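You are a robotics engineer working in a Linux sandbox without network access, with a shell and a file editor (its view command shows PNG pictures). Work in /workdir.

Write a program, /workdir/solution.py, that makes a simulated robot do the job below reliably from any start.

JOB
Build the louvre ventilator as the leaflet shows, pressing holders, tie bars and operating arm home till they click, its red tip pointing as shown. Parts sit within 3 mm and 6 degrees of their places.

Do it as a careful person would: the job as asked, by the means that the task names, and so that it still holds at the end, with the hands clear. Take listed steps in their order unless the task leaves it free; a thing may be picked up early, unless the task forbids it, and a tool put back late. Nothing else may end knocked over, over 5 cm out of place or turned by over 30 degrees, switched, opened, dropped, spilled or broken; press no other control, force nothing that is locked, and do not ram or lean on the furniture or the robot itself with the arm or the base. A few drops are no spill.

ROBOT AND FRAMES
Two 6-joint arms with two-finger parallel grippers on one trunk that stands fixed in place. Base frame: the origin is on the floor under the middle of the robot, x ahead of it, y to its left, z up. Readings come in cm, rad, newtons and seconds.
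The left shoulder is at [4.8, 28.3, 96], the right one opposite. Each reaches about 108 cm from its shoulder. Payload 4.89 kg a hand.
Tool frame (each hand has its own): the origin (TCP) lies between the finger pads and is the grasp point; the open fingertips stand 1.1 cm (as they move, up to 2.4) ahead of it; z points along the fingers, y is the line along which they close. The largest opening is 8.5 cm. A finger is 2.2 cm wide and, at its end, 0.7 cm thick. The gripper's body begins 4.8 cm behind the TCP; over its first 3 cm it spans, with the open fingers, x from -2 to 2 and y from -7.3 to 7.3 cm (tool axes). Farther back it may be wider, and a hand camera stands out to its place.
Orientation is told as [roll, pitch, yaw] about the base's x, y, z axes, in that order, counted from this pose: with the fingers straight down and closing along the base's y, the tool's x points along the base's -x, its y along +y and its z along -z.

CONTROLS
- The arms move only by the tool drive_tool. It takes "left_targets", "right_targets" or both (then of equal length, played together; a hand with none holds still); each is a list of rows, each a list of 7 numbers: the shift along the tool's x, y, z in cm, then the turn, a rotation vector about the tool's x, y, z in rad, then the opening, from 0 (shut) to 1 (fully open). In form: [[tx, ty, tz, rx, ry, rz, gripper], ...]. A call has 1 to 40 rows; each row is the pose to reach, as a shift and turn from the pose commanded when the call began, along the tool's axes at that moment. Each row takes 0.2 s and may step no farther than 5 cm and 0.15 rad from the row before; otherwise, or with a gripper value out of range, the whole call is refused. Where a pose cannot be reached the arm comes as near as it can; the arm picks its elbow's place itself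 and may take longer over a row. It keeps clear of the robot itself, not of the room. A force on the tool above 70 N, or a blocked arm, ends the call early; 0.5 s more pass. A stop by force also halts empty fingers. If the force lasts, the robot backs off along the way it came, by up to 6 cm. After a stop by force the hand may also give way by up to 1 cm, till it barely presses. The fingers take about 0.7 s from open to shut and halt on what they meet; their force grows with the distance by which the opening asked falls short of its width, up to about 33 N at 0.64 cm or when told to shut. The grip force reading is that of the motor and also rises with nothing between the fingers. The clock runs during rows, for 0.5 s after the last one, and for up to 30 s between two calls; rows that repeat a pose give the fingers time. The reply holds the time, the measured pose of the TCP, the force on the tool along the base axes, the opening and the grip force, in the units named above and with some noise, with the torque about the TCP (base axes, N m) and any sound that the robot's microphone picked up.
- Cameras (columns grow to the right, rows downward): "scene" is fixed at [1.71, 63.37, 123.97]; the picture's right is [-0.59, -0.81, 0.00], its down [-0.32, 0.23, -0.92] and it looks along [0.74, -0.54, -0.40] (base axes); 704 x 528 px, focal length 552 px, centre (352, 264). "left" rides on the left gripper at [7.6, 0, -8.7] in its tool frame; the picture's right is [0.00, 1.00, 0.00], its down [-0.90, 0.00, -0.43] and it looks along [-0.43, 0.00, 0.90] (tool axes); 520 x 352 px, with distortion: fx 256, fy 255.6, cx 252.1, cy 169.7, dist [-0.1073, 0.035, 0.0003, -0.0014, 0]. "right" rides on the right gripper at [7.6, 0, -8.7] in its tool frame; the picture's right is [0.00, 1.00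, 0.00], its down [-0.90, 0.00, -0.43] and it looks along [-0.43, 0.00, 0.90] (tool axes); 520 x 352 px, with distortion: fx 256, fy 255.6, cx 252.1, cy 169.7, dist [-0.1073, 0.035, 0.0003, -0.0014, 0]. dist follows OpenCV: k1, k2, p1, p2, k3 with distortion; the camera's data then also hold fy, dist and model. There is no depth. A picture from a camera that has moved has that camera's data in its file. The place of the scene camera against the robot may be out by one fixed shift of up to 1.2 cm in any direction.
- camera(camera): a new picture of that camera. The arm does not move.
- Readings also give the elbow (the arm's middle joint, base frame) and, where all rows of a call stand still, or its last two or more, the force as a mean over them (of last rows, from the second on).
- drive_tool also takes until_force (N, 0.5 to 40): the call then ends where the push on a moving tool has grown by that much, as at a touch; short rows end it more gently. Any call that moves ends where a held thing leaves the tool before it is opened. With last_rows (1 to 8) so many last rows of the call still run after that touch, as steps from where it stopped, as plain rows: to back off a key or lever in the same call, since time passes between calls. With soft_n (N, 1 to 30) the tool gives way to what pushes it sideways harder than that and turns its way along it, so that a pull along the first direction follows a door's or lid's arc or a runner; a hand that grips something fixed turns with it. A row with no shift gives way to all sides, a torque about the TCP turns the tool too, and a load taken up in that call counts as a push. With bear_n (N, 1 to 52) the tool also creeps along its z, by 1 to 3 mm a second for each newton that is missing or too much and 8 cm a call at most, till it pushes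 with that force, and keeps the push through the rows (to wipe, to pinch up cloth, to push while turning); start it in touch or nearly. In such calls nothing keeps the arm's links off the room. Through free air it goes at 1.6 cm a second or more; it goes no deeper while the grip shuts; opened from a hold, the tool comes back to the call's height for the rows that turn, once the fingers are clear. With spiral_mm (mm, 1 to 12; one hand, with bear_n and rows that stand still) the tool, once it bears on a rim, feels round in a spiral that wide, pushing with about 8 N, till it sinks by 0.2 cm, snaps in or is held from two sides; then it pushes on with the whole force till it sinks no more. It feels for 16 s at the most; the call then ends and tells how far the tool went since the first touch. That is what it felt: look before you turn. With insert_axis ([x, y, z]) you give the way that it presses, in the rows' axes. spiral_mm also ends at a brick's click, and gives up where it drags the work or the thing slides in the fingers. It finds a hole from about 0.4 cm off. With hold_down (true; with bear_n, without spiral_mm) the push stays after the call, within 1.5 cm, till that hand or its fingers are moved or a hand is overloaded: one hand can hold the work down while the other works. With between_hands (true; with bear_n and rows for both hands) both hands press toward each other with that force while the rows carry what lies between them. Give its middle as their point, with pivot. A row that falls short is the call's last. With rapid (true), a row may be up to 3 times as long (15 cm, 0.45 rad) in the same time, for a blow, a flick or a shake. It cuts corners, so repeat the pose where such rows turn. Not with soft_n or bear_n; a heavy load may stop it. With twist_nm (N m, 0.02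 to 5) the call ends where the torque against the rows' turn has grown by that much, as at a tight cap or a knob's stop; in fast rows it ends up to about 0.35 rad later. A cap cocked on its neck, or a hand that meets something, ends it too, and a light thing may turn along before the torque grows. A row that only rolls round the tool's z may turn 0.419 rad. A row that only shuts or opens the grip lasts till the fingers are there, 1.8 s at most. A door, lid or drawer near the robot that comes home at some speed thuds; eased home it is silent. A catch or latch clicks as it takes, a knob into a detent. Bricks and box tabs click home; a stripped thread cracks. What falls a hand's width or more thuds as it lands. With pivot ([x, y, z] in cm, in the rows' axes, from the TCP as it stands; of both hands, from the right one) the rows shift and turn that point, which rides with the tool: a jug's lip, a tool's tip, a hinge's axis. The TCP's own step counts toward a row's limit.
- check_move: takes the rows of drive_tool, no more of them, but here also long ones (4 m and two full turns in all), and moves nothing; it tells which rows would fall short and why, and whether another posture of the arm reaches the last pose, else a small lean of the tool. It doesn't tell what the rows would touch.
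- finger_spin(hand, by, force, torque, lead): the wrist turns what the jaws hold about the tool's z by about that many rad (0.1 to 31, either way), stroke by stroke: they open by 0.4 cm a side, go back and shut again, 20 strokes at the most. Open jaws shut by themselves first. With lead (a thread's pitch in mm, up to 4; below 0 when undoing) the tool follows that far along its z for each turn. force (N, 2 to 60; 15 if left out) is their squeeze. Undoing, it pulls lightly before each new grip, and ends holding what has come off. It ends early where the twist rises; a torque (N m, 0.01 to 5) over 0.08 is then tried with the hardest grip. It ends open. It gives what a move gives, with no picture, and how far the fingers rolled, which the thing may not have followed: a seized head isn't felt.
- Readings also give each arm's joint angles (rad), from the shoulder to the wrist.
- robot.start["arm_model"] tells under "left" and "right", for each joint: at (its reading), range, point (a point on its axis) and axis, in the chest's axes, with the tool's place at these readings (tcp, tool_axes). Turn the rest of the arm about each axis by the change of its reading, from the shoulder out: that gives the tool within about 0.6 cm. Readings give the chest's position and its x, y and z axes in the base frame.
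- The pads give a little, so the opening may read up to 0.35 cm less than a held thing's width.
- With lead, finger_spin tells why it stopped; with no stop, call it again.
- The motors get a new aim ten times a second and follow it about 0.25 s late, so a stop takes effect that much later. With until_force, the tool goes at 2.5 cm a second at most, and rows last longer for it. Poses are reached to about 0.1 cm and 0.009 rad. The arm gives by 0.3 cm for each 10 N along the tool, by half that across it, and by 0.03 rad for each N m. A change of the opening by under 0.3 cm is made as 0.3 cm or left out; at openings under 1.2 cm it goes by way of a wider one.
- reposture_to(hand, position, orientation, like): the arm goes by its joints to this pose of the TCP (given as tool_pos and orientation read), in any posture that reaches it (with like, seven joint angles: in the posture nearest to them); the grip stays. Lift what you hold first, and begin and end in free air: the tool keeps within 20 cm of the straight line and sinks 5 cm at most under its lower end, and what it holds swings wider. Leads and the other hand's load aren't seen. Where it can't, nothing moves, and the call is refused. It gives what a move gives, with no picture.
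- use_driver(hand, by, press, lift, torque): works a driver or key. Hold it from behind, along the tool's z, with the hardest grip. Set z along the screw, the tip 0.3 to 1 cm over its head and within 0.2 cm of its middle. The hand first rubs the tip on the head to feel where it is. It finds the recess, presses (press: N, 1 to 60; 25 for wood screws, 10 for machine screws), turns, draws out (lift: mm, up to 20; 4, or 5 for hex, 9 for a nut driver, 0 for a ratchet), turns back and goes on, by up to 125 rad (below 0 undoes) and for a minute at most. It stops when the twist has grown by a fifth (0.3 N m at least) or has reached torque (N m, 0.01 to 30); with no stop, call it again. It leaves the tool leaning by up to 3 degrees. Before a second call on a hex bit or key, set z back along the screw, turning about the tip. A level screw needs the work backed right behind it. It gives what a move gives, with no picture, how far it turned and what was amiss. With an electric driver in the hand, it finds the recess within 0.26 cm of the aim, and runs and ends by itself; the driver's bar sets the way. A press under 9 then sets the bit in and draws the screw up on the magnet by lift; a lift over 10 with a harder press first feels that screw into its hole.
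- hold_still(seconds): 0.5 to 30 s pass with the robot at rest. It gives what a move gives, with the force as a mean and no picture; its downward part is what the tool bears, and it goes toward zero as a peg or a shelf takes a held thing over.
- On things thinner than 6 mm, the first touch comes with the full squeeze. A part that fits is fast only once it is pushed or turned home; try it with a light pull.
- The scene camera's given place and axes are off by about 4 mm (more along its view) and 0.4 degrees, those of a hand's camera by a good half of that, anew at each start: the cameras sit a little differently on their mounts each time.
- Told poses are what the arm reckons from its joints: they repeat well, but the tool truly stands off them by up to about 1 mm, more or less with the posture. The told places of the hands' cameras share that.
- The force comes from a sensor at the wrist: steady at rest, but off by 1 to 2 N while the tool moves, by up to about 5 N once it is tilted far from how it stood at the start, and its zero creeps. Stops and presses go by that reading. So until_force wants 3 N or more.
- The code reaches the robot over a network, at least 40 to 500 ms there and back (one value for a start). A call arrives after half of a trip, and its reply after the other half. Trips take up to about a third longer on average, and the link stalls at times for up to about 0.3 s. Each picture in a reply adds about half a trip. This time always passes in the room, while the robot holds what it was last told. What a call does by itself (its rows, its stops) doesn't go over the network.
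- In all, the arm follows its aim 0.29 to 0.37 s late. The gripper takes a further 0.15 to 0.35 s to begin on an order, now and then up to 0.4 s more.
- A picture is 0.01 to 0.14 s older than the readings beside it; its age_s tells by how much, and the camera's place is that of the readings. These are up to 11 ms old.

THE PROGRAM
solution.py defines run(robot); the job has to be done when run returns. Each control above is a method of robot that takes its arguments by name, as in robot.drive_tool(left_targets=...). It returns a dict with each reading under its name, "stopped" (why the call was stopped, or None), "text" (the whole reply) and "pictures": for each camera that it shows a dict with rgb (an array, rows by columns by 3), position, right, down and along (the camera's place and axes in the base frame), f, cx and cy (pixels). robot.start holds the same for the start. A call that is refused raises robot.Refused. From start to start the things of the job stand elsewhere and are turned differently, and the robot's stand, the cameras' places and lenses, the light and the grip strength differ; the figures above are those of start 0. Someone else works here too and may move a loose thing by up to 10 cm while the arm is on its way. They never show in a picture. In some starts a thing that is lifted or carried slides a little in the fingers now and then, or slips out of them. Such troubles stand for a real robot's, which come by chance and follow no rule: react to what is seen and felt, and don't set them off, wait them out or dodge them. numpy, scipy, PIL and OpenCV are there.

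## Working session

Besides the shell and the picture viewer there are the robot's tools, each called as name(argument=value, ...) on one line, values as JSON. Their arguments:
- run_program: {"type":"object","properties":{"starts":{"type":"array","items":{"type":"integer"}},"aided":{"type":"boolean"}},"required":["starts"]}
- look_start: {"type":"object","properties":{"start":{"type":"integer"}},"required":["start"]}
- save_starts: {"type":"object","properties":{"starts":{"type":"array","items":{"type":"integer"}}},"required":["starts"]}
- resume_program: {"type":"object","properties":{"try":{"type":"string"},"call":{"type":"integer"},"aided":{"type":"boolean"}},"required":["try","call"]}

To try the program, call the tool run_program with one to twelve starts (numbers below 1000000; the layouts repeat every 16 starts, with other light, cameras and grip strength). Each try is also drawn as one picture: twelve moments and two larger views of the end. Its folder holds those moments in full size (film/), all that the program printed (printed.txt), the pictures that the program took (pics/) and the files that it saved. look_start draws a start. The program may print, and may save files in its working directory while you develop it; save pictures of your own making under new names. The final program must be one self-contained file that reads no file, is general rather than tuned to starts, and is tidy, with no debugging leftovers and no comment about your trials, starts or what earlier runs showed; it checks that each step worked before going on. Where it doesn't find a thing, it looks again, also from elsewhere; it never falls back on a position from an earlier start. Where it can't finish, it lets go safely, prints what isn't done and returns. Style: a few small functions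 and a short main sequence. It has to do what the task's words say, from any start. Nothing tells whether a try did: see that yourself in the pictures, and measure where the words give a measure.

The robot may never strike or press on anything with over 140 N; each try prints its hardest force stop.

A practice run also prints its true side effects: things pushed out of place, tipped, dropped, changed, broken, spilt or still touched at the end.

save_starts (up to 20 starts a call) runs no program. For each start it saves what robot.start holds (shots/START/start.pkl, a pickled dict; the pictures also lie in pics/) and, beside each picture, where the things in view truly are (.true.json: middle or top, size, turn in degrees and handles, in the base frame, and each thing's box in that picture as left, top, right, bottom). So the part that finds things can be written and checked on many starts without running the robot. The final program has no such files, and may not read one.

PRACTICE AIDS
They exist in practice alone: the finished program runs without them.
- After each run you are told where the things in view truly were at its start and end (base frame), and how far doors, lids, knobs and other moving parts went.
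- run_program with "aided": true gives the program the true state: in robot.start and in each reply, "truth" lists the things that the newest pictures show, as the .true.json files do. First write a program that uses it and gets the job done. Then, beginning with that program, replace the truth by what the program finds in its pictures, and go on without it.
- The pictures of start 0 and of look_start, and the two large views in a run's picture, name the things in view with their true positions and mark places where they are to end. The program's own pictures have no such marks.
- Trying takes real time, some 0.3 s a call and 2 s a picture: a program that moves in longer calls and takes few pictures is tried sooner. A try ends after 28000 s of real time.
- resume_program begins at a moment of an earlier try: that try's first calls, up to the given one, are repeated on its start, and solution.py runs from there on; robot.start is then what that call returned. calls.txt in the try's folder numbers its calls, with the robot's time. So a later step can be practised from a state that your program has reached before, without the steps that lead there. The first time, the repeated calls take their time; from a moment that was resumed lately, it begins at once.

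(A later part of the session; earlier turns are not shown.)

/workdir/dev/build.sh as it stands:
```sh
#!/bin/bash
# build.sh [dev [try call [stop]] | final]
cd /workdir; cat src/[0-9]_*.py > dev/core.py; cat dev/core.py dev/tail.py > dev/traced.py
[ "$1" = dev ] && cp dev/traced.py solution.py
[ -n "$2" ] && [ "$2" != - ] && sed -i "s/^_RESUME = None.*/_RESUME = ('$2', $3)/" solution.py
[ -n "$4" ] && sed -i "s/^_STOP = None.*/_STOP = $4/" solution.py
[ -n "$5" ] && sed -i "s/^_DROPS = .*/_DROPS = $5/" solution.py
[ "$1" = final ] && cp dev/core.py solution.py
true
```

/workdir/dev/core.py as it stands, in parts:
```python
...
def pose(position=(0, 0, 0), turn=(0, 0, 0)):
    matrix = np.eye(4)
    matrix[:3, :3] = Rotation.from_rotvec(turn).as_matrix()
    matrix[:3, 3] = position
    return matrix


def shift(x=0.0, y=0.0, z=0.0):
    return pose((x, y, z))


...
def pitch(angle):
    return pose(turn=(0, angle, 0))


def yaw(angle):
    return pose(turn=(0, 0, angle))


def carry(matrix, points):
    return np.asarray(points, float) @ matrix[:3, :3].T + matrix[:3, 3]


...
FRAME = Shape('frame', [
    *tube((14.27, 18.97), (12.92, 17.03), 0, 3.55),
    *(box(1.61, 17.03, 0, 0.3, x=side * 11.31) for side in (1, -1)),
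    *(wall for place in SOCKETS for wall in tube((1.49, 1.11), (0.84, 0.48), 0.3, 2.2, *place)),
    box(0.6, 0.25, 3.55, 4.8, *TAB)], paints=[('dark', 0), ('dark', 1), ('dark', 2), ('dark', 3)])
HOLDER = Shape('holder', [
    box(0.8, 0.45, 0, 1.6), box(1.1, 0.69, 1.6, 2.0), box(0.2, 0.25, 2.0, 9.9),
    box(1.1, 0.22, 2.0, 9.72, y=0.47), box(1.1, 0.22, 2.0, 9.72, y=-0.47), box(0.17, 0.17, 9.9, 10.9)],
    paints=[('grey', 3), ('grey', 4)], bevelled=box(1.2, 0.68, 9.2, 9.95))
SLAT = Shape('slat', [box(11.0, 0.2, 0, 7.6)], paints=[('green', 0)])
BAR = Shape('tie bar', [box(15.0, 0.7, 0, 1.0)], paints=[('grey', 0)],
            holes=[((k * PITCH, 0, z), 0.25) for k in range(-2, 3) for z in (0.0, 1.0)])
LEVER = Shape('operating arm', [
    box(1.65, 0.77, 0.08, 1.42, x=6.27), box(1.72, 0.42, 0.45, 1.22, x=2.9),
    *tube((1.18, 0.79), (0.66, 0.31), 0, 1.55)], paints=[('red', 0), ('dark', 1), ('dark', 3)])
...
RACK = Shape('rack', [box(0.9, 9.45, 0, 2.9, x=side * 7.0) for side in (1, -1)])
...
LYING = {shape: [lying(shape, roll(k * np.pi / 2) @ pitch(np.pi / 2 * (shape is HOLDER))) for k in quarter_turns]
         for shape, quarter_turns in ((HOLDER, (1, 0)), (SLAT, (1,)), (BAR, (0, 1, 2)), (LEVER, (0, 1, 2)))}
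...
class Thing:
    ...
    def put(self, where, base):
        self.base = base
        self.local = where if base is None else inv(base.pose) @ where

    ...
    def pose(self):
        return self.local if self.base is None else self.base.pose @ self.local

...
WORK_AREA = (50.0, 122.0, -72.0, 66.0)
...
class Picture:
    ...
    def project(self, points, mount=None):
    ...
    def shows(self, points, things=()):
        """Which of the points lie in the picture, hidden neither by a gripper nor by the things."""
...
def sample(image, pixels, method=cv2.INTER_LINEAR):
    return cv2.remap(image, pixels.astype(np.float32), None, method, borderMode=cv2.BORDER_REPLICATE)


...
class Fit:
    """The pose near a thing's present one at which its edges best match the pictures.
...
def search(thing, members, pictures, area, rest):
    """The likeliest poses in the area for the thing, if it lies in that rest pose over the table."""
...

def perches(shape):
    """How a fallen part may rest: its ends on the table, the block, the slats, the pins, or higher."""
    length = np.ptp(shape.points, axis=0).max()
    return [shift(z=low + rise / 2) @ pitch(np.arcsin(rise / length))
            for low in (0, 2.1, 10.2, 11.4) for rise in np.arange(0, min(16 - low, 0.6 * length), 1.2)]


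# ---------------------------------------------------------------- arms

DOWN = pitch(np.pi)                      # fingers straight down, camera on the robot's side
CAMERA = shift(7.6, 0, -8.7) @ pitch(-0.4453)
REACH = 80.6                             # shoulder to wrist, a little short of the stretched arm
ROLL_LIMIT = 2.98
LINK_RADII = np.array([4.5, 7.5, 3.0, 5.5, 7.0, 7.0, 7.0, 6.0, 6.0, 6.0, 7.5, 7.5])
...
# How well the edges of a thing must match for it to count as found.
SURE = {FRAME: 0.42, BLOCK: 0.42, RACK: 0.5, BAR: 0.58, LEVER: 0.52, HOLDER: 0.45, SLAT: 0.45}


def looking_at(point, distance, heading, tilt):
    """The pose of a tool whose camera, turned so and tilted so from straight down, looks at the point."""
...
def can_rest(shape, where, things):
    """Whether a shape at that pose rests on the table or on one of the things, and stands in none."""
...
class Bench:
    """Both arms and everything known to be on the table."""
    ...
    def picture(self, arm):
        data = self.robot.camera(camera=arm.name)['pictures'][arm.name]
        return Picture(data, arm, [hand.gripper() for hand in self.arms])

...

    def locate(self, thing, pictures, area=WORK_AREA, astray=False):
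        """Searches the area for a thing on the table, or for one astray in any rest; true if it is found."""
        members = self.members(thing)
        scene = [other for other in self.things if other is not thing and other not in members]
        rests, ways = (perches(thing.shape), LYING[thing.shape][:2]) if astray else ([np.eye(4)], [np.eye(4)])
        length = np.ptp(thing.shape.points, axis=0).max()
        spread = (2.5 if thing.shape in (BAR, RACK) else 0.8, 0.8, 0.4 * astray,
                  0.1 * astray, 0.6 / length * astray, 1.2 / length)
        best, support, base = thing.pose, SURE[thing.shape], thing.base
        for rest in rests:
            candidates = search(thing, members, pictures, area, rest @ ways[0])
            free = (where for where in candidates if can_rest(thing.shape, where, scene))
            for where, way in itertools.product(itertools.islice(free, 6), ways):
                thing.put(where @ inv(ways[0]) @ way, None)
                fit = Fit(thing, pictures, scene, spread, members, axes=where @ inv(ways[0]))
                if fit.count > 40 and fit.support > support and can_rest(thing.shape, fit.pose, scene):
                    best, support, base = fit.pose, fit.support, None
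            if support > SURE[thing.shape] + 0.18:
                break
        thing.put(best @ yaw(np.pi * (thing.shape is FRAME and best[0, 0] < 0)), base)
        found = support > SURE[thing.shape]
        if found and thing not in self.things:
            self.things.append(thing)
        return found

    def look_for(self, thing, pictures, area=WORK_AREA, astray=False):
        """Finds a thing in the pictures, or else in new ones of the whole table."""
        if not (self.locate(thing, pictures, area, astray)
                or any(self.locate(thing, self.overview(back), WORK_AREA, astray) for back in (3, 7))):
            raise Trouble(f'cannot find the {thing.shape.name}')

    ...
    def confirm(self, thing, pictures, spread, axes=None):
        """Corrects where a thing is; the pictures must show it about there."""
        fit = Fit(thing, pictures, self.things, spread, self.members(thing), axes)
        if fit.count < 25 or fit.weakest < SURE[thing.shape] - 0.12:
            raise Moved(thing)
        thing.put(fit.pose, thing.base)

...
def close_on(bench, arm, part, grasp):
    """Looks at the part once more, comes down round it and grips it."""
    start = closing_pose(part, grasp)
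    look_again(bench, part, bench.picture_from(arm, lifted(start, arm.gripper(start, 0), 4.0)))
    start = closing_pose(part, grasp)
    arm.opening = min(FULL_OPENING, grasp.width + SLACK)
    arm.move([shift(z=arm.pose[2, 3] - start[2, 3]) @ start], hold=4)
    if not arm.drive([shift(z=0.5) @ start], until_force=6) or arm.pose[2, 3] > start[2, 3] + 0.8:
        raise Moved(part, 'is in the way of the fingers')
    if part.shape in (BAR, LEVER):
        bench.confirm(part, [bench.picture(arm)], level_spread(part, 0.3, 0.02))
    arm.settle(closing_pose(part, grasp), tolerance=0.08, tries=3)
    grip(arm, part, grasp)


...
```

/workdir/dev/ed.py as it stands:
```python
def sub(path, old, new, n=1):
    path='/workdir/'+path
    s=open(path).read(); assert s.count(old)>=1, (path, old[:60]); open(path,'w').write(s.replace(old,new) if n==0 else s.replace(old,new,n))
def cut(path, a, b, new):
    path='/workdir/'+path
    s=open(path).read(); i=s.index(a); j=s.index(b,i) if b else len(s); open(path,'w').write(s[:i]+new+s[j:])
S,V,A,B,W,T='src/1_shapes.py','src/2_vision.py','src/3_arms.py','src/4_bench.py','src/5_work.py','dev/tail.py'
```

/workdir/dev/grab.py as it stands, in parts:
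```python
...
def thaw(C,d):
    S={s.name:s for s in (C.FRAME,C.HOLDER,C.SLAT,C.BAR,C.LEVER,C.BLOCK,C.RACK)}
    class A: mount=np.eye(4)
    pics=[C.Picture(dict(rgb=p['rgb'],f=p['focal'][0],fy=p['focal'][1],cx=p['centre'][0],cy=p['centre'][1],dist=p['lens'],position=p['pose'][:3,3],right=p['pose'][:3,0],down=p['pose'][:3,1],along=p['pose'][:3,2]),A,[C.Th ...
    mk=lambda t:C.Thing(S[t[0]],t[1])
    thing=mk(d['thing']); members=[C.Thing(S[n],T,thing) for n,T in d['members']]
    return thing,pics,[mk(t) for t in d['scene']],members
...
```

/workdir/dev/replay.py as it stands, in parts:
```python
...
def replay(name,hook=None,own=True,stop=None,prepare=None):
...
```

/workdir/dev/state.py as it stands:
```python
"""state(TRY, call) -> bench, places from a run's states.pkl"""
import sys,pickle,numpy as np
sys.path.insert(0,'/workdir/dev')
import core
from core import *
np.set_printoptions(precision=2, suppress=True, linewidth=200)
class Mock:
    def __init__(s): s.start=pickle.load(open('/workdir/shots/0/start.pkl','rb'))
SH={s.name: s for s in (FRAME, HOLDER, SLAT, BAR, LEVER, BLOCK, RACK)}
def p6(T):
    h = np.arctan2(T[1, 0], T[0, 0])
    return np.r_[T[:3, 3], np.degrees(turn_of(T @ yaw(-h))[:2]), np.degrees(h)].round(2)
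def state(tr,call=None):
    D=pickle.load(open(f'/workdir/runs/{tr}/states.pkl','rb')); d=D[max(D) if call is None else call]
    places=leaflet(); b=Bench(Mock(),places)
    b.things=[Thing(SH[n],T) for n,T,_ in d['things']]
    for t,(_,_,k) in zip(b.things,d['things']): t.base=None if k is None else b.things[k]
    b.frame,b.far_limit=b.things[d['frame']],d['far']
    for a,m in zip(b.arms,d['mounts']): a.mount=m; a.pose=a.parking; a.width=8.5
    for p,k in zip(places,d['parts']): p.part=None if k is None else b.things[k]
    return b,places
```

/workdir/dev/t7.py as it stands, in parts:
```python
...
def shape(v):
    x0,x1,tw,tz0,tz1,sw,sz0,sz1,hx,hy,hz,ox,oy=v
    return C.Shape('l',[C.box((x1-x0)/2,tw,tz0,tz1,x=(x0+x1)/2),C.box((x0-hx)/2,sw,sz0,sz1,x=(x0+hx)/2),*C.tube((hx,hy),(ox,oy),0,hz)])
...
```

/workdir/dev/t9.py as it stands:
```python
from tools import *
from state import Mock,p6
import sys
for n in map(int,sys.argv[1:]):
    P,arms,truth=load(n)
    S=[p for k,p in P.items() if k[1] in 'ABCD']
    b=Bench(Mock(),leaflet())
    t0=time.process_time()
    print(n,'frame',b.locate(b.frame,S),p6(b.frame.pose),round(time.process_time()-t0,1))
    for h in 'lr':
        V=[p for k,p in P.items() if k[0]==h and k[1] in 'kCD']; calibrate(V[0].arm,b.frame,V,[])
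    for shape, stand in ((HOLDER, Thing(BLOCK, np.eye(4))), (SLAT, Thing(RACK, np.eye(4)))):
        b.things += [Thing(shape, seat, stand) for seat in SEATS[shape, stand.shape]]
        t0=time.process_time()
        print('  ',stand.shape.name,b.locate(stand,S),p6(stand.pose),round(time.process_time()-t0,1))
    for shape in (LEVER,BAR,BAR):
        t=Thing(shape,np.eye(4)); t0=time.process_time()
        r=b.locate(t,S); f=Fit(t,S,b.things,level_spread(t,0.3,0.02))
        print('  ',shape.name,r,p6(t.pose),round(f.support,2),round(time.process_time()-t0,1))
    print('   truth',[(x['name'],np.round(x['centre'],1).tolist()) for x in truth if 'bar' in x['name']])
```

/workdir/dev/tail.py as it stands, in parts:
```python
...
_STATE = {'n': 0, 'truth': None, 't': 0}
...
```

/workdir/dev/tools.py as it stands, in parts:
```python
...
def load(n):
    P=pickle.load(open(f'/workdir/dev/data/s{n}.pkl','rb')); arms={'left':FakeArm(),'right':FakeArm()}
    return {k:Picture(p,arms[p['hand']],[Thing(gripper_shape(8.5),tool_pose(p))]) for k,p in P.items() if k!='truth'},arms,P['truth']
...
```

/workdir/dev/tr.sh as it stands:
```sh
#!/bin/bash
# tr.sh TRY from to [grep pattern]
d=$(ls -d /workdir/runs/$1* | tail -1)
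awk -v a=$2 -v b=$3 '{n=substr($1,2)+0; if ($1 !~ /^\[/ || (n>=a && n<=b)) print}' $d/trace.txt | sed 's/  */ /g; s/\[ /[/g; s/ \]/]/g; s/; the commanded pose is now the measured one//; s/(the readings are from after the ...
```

resume_program(try="027_start33", call=40, aided=true)

```text
start 33: the program ran to its end; ended at 322 s after 61 calls; force stops 0; side effects: none; picture: runs/033_start33/film.png
truly, at the start (base frame, cm): frosted slat middle [75.6, 48.1, 78.6], turned -80.0 degrees; frosted slat middle [76.3, 44.2, 78.6], turned -80.0 degrees; frosted slat middle [77.1, 40.2, 78.6], turned -80.0 degrees; frosted slat middle [77.8, 36.3, 78.6], turned -80.0 degrees; frosted slat middle [78.5, 32.4, 78.6], turned -80.0 degrees; blade holder middle [70.9, -19.2, 80.0], turned -93.0 degrees; blade holder middle [70.7, -23.8, 80.0], turned -93.0 degrees; blade holder middle [75.9, -19.4, 80.0], turned -93.0 degrees; blade holder middle [75.7, -24.0, 80.0], turned -93.0 degrees; blade holder middle [80.9, -19.7, 80.0], turned -93.0 degrees; blade holder middle [80.7, -24.3, 80.0], turned -93.0 degrees; blade holder middle [85.9, -19.9, 80.0], turned -93.0 degrees; blade holder middle [85.7, -24.5, 80.0], turned -93.0 degrees; blade holder middle [90.9, -20.2, 80.0], turned -93.0 degrees; blade holder middle [90.7, -24.8, 80.0], turned -93.0 degrees; tie bar middle [97.5, -31.3, 74.5], turned 0.0 degrees
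truly, at the end (base frame, cm): frosted slat middle [75.6, 48.1, 78.6], turned -80.0 degrees; frosted slat middle [76.3, 44.2, 78.6], turned -80.0 degrees; frosted slat middle [77.1, 40.2, 78.6], turned -80.0 degrees; frosted slat middle [77.8, 36.3, 78.6], turned -80.0 degrees; frosted slat middle [78.5, 32.4, 78.6], turned -80.0 degrees; blade holder middle [81.0, 2.6, 79.5], turned -91.0 degrees; blade holder middle [70.7, -23.8, 80.0], turned -93.0 degrees; blade holder middle [75.9, -19.4, 80.0], turned -93.0 degrees; blade holder middle [75.7, -24.0, 80.0], turned -93.0 degrees; blade holder middle [80.9, -19.7, 80.0], turned -93.0 degrees; blade holder middle [80.7, -24.3, 80.0], turned -93.0 degrees; blade holder middle [85.9, -19.9, 80.0], turned -93.0 degrees; blade holder middle [85.7, -24.5, 80.0], turned -93.0 degrees; blade holder middle [90.9, -20.2, 80.0], turned -93.0 degrees; blade holder middle [90.7, -24.8, 80.0], turned -93.0 degrees; tie bar middle [97.5, -31.3, 74.5], turned 0.0 degrees
Trouble: the holder was dropped on purpose.
Trouble: the holder was dropped on purpose.
Trouble: the holder is not where it was.
Trouble: the holder is not between the fingers.
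Trouble: no way to bring the holder to its place.
Trouble: no way to bring the holder to its place.
Trouble: no way to bring the holder to its place.
Stopped: it does not work. Not done: holder 1, holder 2, holder 3, holder 4, holder 5, holder 6, holder 7, holder 8, holder 9, holder 10, slat 1, slat 2, slat 3, slat 4, slat 5, far tie bar, near tie bar, operating arm
calls 101 t 321 real 172 cpu 54
```

```bash
cd /workdir && dev/tr.sh 033 0 9999 'FILLED|!!|nudge|locate|TEXT|choose \(|seated|pass_over|lay_aside|set_down|press_home|DROP' 220 | uniq | head -40
```

```text
[40] choose ('left', array([70.83, -19.26, 74.5 , 0. , 0. , 177.13]), 'hold', array([0. , 0. , 8.9, 0. , 28. , 180.]), 3.1) 0.1s
[49] DROP [70.92 -19.25 87.05 -0.1 0.01 177.14]
[50] TEXT heard: thud
[50] !! fill Moved the holder was dropped on purpose
[57] seen_seated True [70.85 -19.33 74.64 -0.21 0.11 176.98] 0.4s
[57] choose ('left', array([70.85, -19.33, 74.64, -0.21, 0.11, 176.98]), 'hold', array([0. , 0. , 8.9, 0. , 28. , 180.]), 3.1) 0.0s
[66] DROP [80.9 2.65 86.9 -0.45 0.28 178.84]
[67] TEXT heard: thud
[67] !! fill Moved the holder was dropped on purpose
[73] seen_seated False [80.9 2.65 86.9 -0.45 0.28 178.84] 0.5s
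[73] locate holder True [66.95 -4.73 76.78 -89.9 1.03 -179.41] 14.5s
[73] choose ('left', array([66.95, -4.73, 76.78, -89.9 , 1.03, -179.41]), 'hold', array([0. , 0. , 8.9, 0. , 28. , 180.]), 0.0, 'right', array([67.02, -3.1 , 78.66, 0.08, 2.5 , 90.59])) 0.2s
[77] !! take Moved the holder is not where it was
[77] !! lay_aside Moved the holder is not where it was
[77] !! fill Moved the holder is not where it was
[85] seen_seated False [66.95 -4.73 76.78 -89.9 1.03 -179.41] 0.5s
[85] locate holder True [91.27 -20.58 85.25 -68.95 -62.85 100.72] 15.5s
[85] choose ('left', array([91.27, -20.58, 85.25, -68.95, -62.85, 100.72]), 'hold', array([0. , 0. , 8.9, 0. , 28. , 180.]), 3.1, 'right', array([89.17, -19.97, 86.99, -6.49, -23.77, -17.06])) 0.1s
[92] !! take Moved the holder is not between the fingers
[92] !! fill Moved the holder is not between the fingers
[99] seen_seated False [91.19 -20.94 85.24 -69.04 -62.71 100.72] 0.3s
[99] locate holder True [102.71 -0.61 75.95 96.07 -12.6 -7.34] 20.1s
[99] choose ('left', array([70.88, -19.21, 74.5 , 0. , 0. , 176.97]), 'hold', array([0. , 0. , 8.9, 0. , 28. , 180.]), 3.1) 0.0s
[99] !! fill Trouble no way to bring the holder to its place
[99] choose ('left', array([70.88, -19.21, 74.5 , 0. , 0. , 176.97]), 'hold', array([0. , 0. , 8.9, 0. , 28. , 180.]), 3.1) 0.0s
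[99] !! fill Trouble no way to bring the holder to its place
[99] choose ('left', array([70.88, -19.21, 74.5 , 0. , 0. , 176.97]), 'hold', array([0. , 0. , 8.9, 0. , 28. , 180.]), 3.1) 0.0s
[99] !! fill Trouble no way to bring the holder to its place
```

```bash
cd /workdir && dev/tr.sh 033 70 100 'fit holder' 120 | awk '{print $1,$4,$5,$6,$7}' | sort -k4,4 -r | head -12; echo; dev/tr.sh 030 560 610 'fit tie' 120 | sort -k7,7 -r | head -12; echo;  dev/tr.sh 030 880 900 'fit oper' 120 | sort -k7,7 -r | head -4; echo; dev/tr.sh 032 786 9999 'FILLED|!!|locate|TEXT|seated|pass_over|lay_aside|set_down|press_home|DROP' 220 | uniq | head -40; sed -n 1,30p dev/replay.py dev/grab.py
```

```text
[85] p3/3 n345 s0.53 w0.49
[85] p3/3 n241 s0.53 w0.49
[85] p2/3 n119 s0.53 w0.43
[85] p3/3 n325 s0.52 w0.50
[85] p3/3 n265 s0.52 w0.46
[85] p3/3 n196 s0.52 w0.45
[73] p3/3 n381 s0.52 w0.46
[99] p3/3 n324 s0.51 w0.47
[99] p3/3 n323 s0.51 w0.47
[85] p3/3 n362 s0.51 w0.46
[85] p3/3 n248 s0.51 w0.38
[73] p3/3 n397 s0.51 w0.38

[578] fit tie bar p1/1 n85 s0.92 w0.91 [80.47 -23.8 76.86 83.22 29.77 19.55] d [0.03 0.05 -0. -0. 0. 0.03] 
[581] fit tie bar p1/1 n30 s0.89 w0.83 [80.48 -23.78 76.86 83.24 29.71 19.51] d [0.01 0.02 -0. 0. -0. -0.04] 
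[605] fit tie bar p3/3 n368 s0.87 w0.86 [77.94 3.49 84.26 -0.21 0.31 112.57] d [0.04 -0.13 0.06 -0.21 0.31 -0.75] 
[609] fit tie bar p1/1 n92 s0.85 w0.80 [77.96 3.5 84.26 -0.21 0.31 112.56] d [0.02 0.01 -0. -0. -0. -0.01] 
[605] fit tie bar p2/3 n27 s0.81 w0.44 [62.25 8.34 74.74 0.65 90.37 89.6] d [0.25 0.15 0.04 0.03 0.37 1.46] 
[569] fit tie bar p3/3 n378 s0.79 w0.76 [97.4 -31.34 74.09 0.86 0.55 0.08] d [0.3 -0.14 -0.51 0.86 -1.74 0.06] ERR [-0.1
[605] fit tie bar p3/3 n355 s0.75 w0.66 [75.37 9.68 84.27 -0.07 0.33 112.58] d [-1.13 2.2 0.07 -0.06 0.33 1.36] 
[605] fit tie bar p3/3 n51 s0.73 w0.72 [77.69 -9.02 77.47 -0.23 14.05 -1.59] d [-0.21 0.3 -0.13 -0.6 0.16 -1.04] 
[605] fit tie bar p3/3 n349 s0.73 w0.59 [75.36 9.68 84.26 -0.17 0.5 112.59] d [0.61 -1.3 0.06 -0.17 0.5 -0.73] 
[569] fit tie bar p3/3 n386 s0.71 w0.61 [80.44 -23.85 76.86 83.24 29.73 19.52] d [-0.05 -0.12 0.06 -1.61 -0.28 0.64] 
[569] fit tie bar p3/3 n387 s0.70 w0.63 [80.54 -23.82 76.99 82.34 30.49 19.49] d [0.03 -0.09 -0.41 -1.85 -1.38 0.7] 
[605] fit tie bar p3/3 n48 s0.69 w0.66 [77.86 20.13 77.56 90.89 4.33 -2.98] d [-0.22 -0.44 -0.12 0.86 -0. 1.66] 

[899] fit operating arm p2/8 n105 s0.64 w0.51 [103.08 10.83 89.22 91.44 3.9 -8.97] d [-0.32 -0.32 -0.04 0.96 -0.23 0.64]
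[899] fit operating arm p2/8 n175 s0.61 w0.55 [118.16 10.08 88.04 30.63 8.03 -75.88] d [-0.41 0.22 -0.33 -0.24 0.23 -0.5
[899] fit operating arm p2/8 n115 s0.61 w0.52 [104.52 10.64 88.02 91.3 3.58 -8.89] d [-0.28 -0.51 -0.04 0.75 -0.8 0.77] 
[899] fit operating arm p2/8 n182 s0.59 w0.57 [119.27 9.66 88.81 45.2 -79.28 -75.54] d [-0.15 -0. -0.24 -1.02 -0.64 -0.5

[787] is_seated True 0.0s
[794] !! take Moved the operating arm is not where it was
[794] !! lay_aside Moved the operating arm is not where it was
[794] !! fill Moved the operating arm is not where it was
[801] locate frame True [76.91 4.85 74. 0. 0. -0.11] 1.5s
[809] seen_seated True [71.74 -13.1 77.7 0.14 0.3 -0.18] 3.2s
[815] !! take Moved the operating arm is not where it was
[815] !! lay_aside Moved the operating arm is not where it was
[815] !! fill Moved the operating arm is not where it was
[823] locate frame True [76.9 4.86 74. 0. 0. -0.1] 1.4s
[831] seen_seated True [71.77 -13.09 77.61 0.11 -0.02 -0.31] 3.3s
[849] set_down 0.2s
[849] lay_aside 0.6s
[885] press_home 0.1s
[888] is_seated True 0.0s
[906] set_down 0.2s
[906] lay_aside 0.5s
[906] !! fill Trouble the operating arm goes in without a click; it may be upside down
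[927] pass_over 0.1s
[934] set_down 0.1s
[940] !! take Moved the operating arm is not where it was
[940] !! fill Moved the operating arm is not where it was
[947] locate block True [85.34 -19.68 74. 0. 0. 171.81] 0.3s
[954] seen_seated True [88.54 -20.97 76.96 -88.98 13.81 171.27] 2.2s
[973] pass_over 0.1s
[996] TEXT heard: snap
[998] press_home 0.0s
[1001] is_seated True 0.0s
[1001] FILLED operating arm [71.92 -13.11 77.67 0. -0.35 1.12] t 2395
"""replay.py TRY: runs the try's own solution.py (or traced.py) against its recorded replies"""
import pickle,glob,sys,os,re,cv2,numpy as np,importlib.util
class Done(BaseException): pass
class Replay:
    replay=True
    class Refused(Exception): pass
    def __init__(s,folder,stop=None):
        s.start,s.rec=pickle.load(open(folder+'/record.pkl','rb')); s.k=0; s.stop=stop
        s.files=[f for f in sorted(glob.glob(folder+'/pics/*.png'),key=lambda f:int(os.path.basename(f).split('_')[0])) if not os.path.basename(f).startswith('000')]
        n=sum(r[0]=='camera' for r in s.rec); s.files=s.files[len(s.files)-n:]; s.p=0
    def __getattr__(s,name):
        def call(**kw):
            if s.k>=len(s.rec) or s.k==s.stop: raise Done
            n,k,r=s.rec[s.k]; s.k+=1
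            if n!=name: print('DESYNC',s.k,n,name); raise Done
            r=dict(r)
            if name=='camera':
                r['pictures']={c:dict(v,rgb=cv2.imread(s.files[s.p])[...,::-1].copy()) for c,v in r['pictures'].items()}; s.p+=1
            return r
        return call
def folder(name): return glob.glob(f'/workdir/runs/{name}*')[-1]
def module(path):
    spec=importlib.util.spec_from_file_location('sol',path); m=importlib.util.module_from_spec(spec); spec.loader.exec_module(m); return m
def replay(name,hook=None,own=True,stop=None,prepare=None):
    f=folder(name); m=module(f+'/solution.py' if own else '/workdir/dev/traced.py')
    if not own: m._RESUME=module(f+'/solution.py')._RESUME
    if hook: m._HOOKS.append(lambda *a: hook(m,*a))
    if prepare: prepare(m)
    os.chdir('/tmp')
    try: m.run(Replay(f,None if stop is None else stop-(m._RESUME[1] if getattr(m,"_RESUME",0) else 0)))
```

```bash
cd /workdir && cat dev/grab.py; sed -n 30,50p dev/replay.py; dev/tr.sh 032 926 941 'drive|fit' 150
```

```text
"""collects frozen copies of the fits of a try: grab(name, shapes) -> list of dict(call, thing, pictures, scene, members, fit pose)"""
from replay import *
import copy
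def grab(name,shapes,own=True):
    out=[]
    def hook(m,fit,thing,pictures,scene,members):
        if thing.shape.name in shapes and len(pictures)<=4:
            fz=lambda t:(t.shape.name,t.pose.copy())
            out.append(dict(run=name,call=m._STATE['n'],thing=fz(thing),pose=fit.pose,support=fit.support,axes=fit.start,free=fit.free,spread=fit.spread,
                held=thing.base is not None and not hasattr(thing.base,'shape'),members=[fz(t) for t in members],
                scene=[fz(t) for t in scene if t is not thing and t not in members],truth=m._STATE['truth'],
                pics=[dict(rgb=p.rgb.astype(np.uint8),pose=p.pose,focal=p.focal,centre=p.centre,lens=p.lens,grippers=[(g.pose,round(2*g.shape.low[0,1],1)) for g in p.grippers]) for p in pictures]))
    replay(name,hook,own); return out
def thaw(C,d):
    S={s.name:s for s in (C.FRAME,C.HOLDER,C.SLAT,C.BAR,C.LEVER,C.BLOCK,C.RACK)}
    class A: mount=np.eye(4)
    pics=[C.Picture(dict(rgb=p['rgb'],f=p['focal'][0],fy=p['focal'][1],cx=p['centre'][0],cy=p['centre'][1],dist=p['lens'],position=p['pose'][:3,3],right=p['pose'][:3,0],down=p['pose'][:3,1],along=p['pose'][:3,2]),A,[C.Thing(C.gripper_shape(w),T) for T,w in p['grippers']]) for p in d['pics']]
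    mk=lambda t:C.Thing(S[t[0]],t[1])
    thing=mk(d['thing']); members=[C.Thing(S[n],T,thing) for n,T in d['members']]
    return thing,pics,[mk(t) for t in d['scene']],members
if __name__=='__main__':
    pickle.dump(grab(sys.argv[1],('holder','slat','tie bar','operating arm')),open(f'/workdir/dev/data/fits{sys.argv[1]}.pkl','wb'))
    try: m.run(Replay(f,None if stop is None else stop-(m._RESUME[1] if getattr(m,"_RESUME",0) else 0)))
    except Done: pass
    return m
def draw(pic,things,scene=(),scale=2,around=None,half=(110,80)):
    rgb=pic.rgb*(170/np.percentile(pic.rgb,92))
    im=cv2.resize(np.clip(rgb,0,255).astype(np.uint8),None,fx=scale,fy=scale,interpolation=cv2.INTER_CUBIC)
    for t in things:
        X=t.outline; v=pic.shows(X,{*things,*scene})
        for a in pic.project(X[v]): cv2.circle(im,tuple(np.round((a+.5)*scale-.5).astype(int).tolist()),1,(0,255,0),-1)
    if around is not None:
        c=np.clip(pic.project(np.array([around]))[0],half,(520-half[0],352-half[1])).astype(int)
        im=im[(c[1]-half[1])*scale:(c[1]+half[1])*scale,(c[0]-half[0])*scale:(c[0]+half[0])*scale]
    return im[::-1,::-1].copy()
if __name__=='__main__':
    # replay.py TRY shape call[,call..] [scale]: draws the last fit of that shape at these calls
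    from show import montage
    calls=list(map(int,sys.argv[3].split(','))); scale=int(sys.argv[4]) if len(sys.argv)>4 else 3; ims={}
    def hook(m,fit,thing,pictures,scene,members):
        if m._STATE['n'] in calls and thing.shape.name.startswith(sys.argv[2]):
            old=thing.local; thing.put(fit.pose,thing.base)
            ims[m._STATE['n']]=[draw(p,[thing,*members],scene,scale,thing.middle if scale>1 else None,(330//scale,240//scale)) for p in pictures][:4]
[926] drive r [70.15 -12.73 110.28 44.76 3.59 -30.83] miss [0.05 -0.02 -0.07] F [-2.3 1. 1.1] [-0.21 -0.16 -0.24] w 3.91 
[927] drive r [52.15 -52. 105.93 0.23 0. 0.29] miss [0.15 0. -0.07] F [-0.1 0.7 -0.2] [-0.1 0.01 0.03] w 3.91 
[928] drive l [76.32 -22. 89.7 -2.05 -40.23 -2.92] miss [-0.18 -0.04 0.03] F [1.8 -0.5 1.3] [-0.05 0.37 0.02] w 1.56 
[929] fit block p1/1 n39 s0.83 w0.76 [80.72 -22.07 74. 0. 0. 177.15] d [0.23 0.08 0. 0. 0. -0.16] 
[929] fit operating arm p1/1 n43 s0.68 w0.55 [83.58 -23.18 87.87 -89.87 4.74 176.96] d [-0.06 -0.03 0.05 0. -0. -0.12] 
[929] fit operating arm p1/1 n43 s0.68 w0.53 [83.54 -23.19 87.89 -89.86 4.93 176.84] d [-0.1 -0.04 0.06 0. -0. -0.24] 
[930] drive l [76.88 -21.87 81.56 -2.05 -40.23 -2.92] miss [0.1 -0.01 0.04] F [1.6 -0.9 2.2] [-0.01 0.42 0.07] w 1.56 
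[931] drive l [76.81 -21.83 81.57 -1.69 -40.24 -2.41] miss [0.03 0.03 0.01] F [2. -0.5 1.6] [-0.07 0.42 0.03] w 1.56 
[932] drive l [76.8 -21.93 78.86 -2.14 -40.34 -2.81] miss [0.02 -0.07 0.34] F [1.8 -0.8 1.4] [-0.03 0.38 0.06] w 1.56 
[933] drive l [76.73 -21.88 78.77 -2.16 -40.22 -2.92] miss [-0.07 0.05 -0.09] F [1.7 -0.4 1.8] [-0.06 0.39 0.02] w 2.24 
[934] drive l [76.75 -21.87 89.85 -1.98 -40.17 -2.98] miss [0.02 0.01 -0.21] F [1.9 -0.6 1.3] [-0.06 0.37 0.02] w 2.24 
[935] drive l [51.98 51.98 105.83 0.11 -0.11 -0.17] miss [-0.02 -0.02 -0.17] F [1.2 -0.1 1.4] [0. 0.13 -0.01] w 2.24 
[936] drive r [77.03 -22.03 89.62 -1.29 -25.06 -2.69] miss [0.06 -0.14 -0.04] F [-0.8 -0.8 -0.6] [0.12 -0.11 0.06] w 8.51 
[937] fit block p1/1 n152 s0.58 w0.51 [80.75 -22.16 74. 0. 0. 176.37] d [0.03 -0.09 0. 0. 0. -0.78] 
[937] fit operating arm p1/1 n112 s0.66 w0.62 [84.07 -23.15 76.89 -89.82 5.66 176.4] d [0.01 -0. 0. -0. -0. 0.03] 
[938] drive r [77.03 -21.89 89.62 -1.76 -24.92 -3.78] miss [0.03 0.04 0.] F [-0.7 -0.5 -0.5] [0.06 -0.11 0.05] w 2.70 
[939] drive r [77.03 -21.95 79.4 -1.76 -24.92 -3.78] miss [0.03 -0.02 -0.02] F [-0.2 -0.3 0.] [0.03 0. 0.04] w 2.70 
[940] fit operating arm p1/1 n103 s0.21 w0.20 [84.04 -23.5 76.89 -89.78 6.32 175.97] d [-0.03 -0.34 0. 0. 0. -0.42] 
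[941] drive r [77.02 -21.93 90.18 -1.76 -24.92 -3.78] miss [-0.01 0.02 0.04] F [-0.5 -0.8 -0.6] [0.11 -0.09 0.08] w 2.70 
```

```bash
cd /workdir/dev && cat > grabloc.py <<'EOF'
"""freezes the arguments of each astray search of some tries -> data/loc_TRY.pkl"""
from replay import *
for name in sys.argv[1:]:
    out=[]
    def prepare(m):
        plain=m.Bench.locate
        def locate(b,thing,pictures,area=m.WORK_AREA,astray=False):
            fz=lambda t:(t.shape.name,t.pose.copy())
            d=dict(run=name,call=m._STATE['n'],thing=fz(thing),members=[],area=area,truth=m._STATE['truth'],scene=[fz(t) for t in b.things if t is not thing],
                pics=[dict(rgb=p.rgb.astype(np.uint8),pose=p.pose,focal=p.focal,centre=p.centre,lens=p.lens,grippers=[(g.pose,round(2*g.shape.low[0,1],1)) for g in p.grippers]) for p in pictures])
            r=plain(b,thing,pictures,area,astray)
            if astray: out.append(dict(d,found=r,pose=thing.pose))
            return r
        m.Bench.locate=locate
    replay(name,None,True,None,prepare)
    pickle.dump(out,open(f'/workdir/dev/data/loc_{name}.pkl','wb')); print(name,[(d['call'],d['thing'][0],d['found']) for d in out])
EOF
(python grabloc.py 028 033 > /tmp/a.txt 2>&1 & python grabloc.py 030 > /tmp/b.txt 2>&1; wait; tail -n 3 /tmp/a.txt /tmp/b.txt | cut -c1-250)
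```

```text
==> /tmp/a.txt <==
Stopped: it does not work. Not done: holder 1, holder 2, holder 3, holder 4, holder 5, holder 6, holder 7, holder 8, holder 9, holder 10, slat 1, slat 2, slat 3, slat 4, slat 5, far tie bar, near tie bar, operating arm
calls 101 t 321 real 58 cpu 350
033 [(73, 'holder', True), (85, 'holder', True), (99, 'holder', True)]

==> /tmp/b.txt <==
Stopped: it does not work. Not done: operating arm
calls 901 t 2210 real 244 cpu 236
030 [(569, 'tie bar', True), (605, 'tie bar', True), (883, 'operating arm', False), (899, 'operating arm', True)]
```

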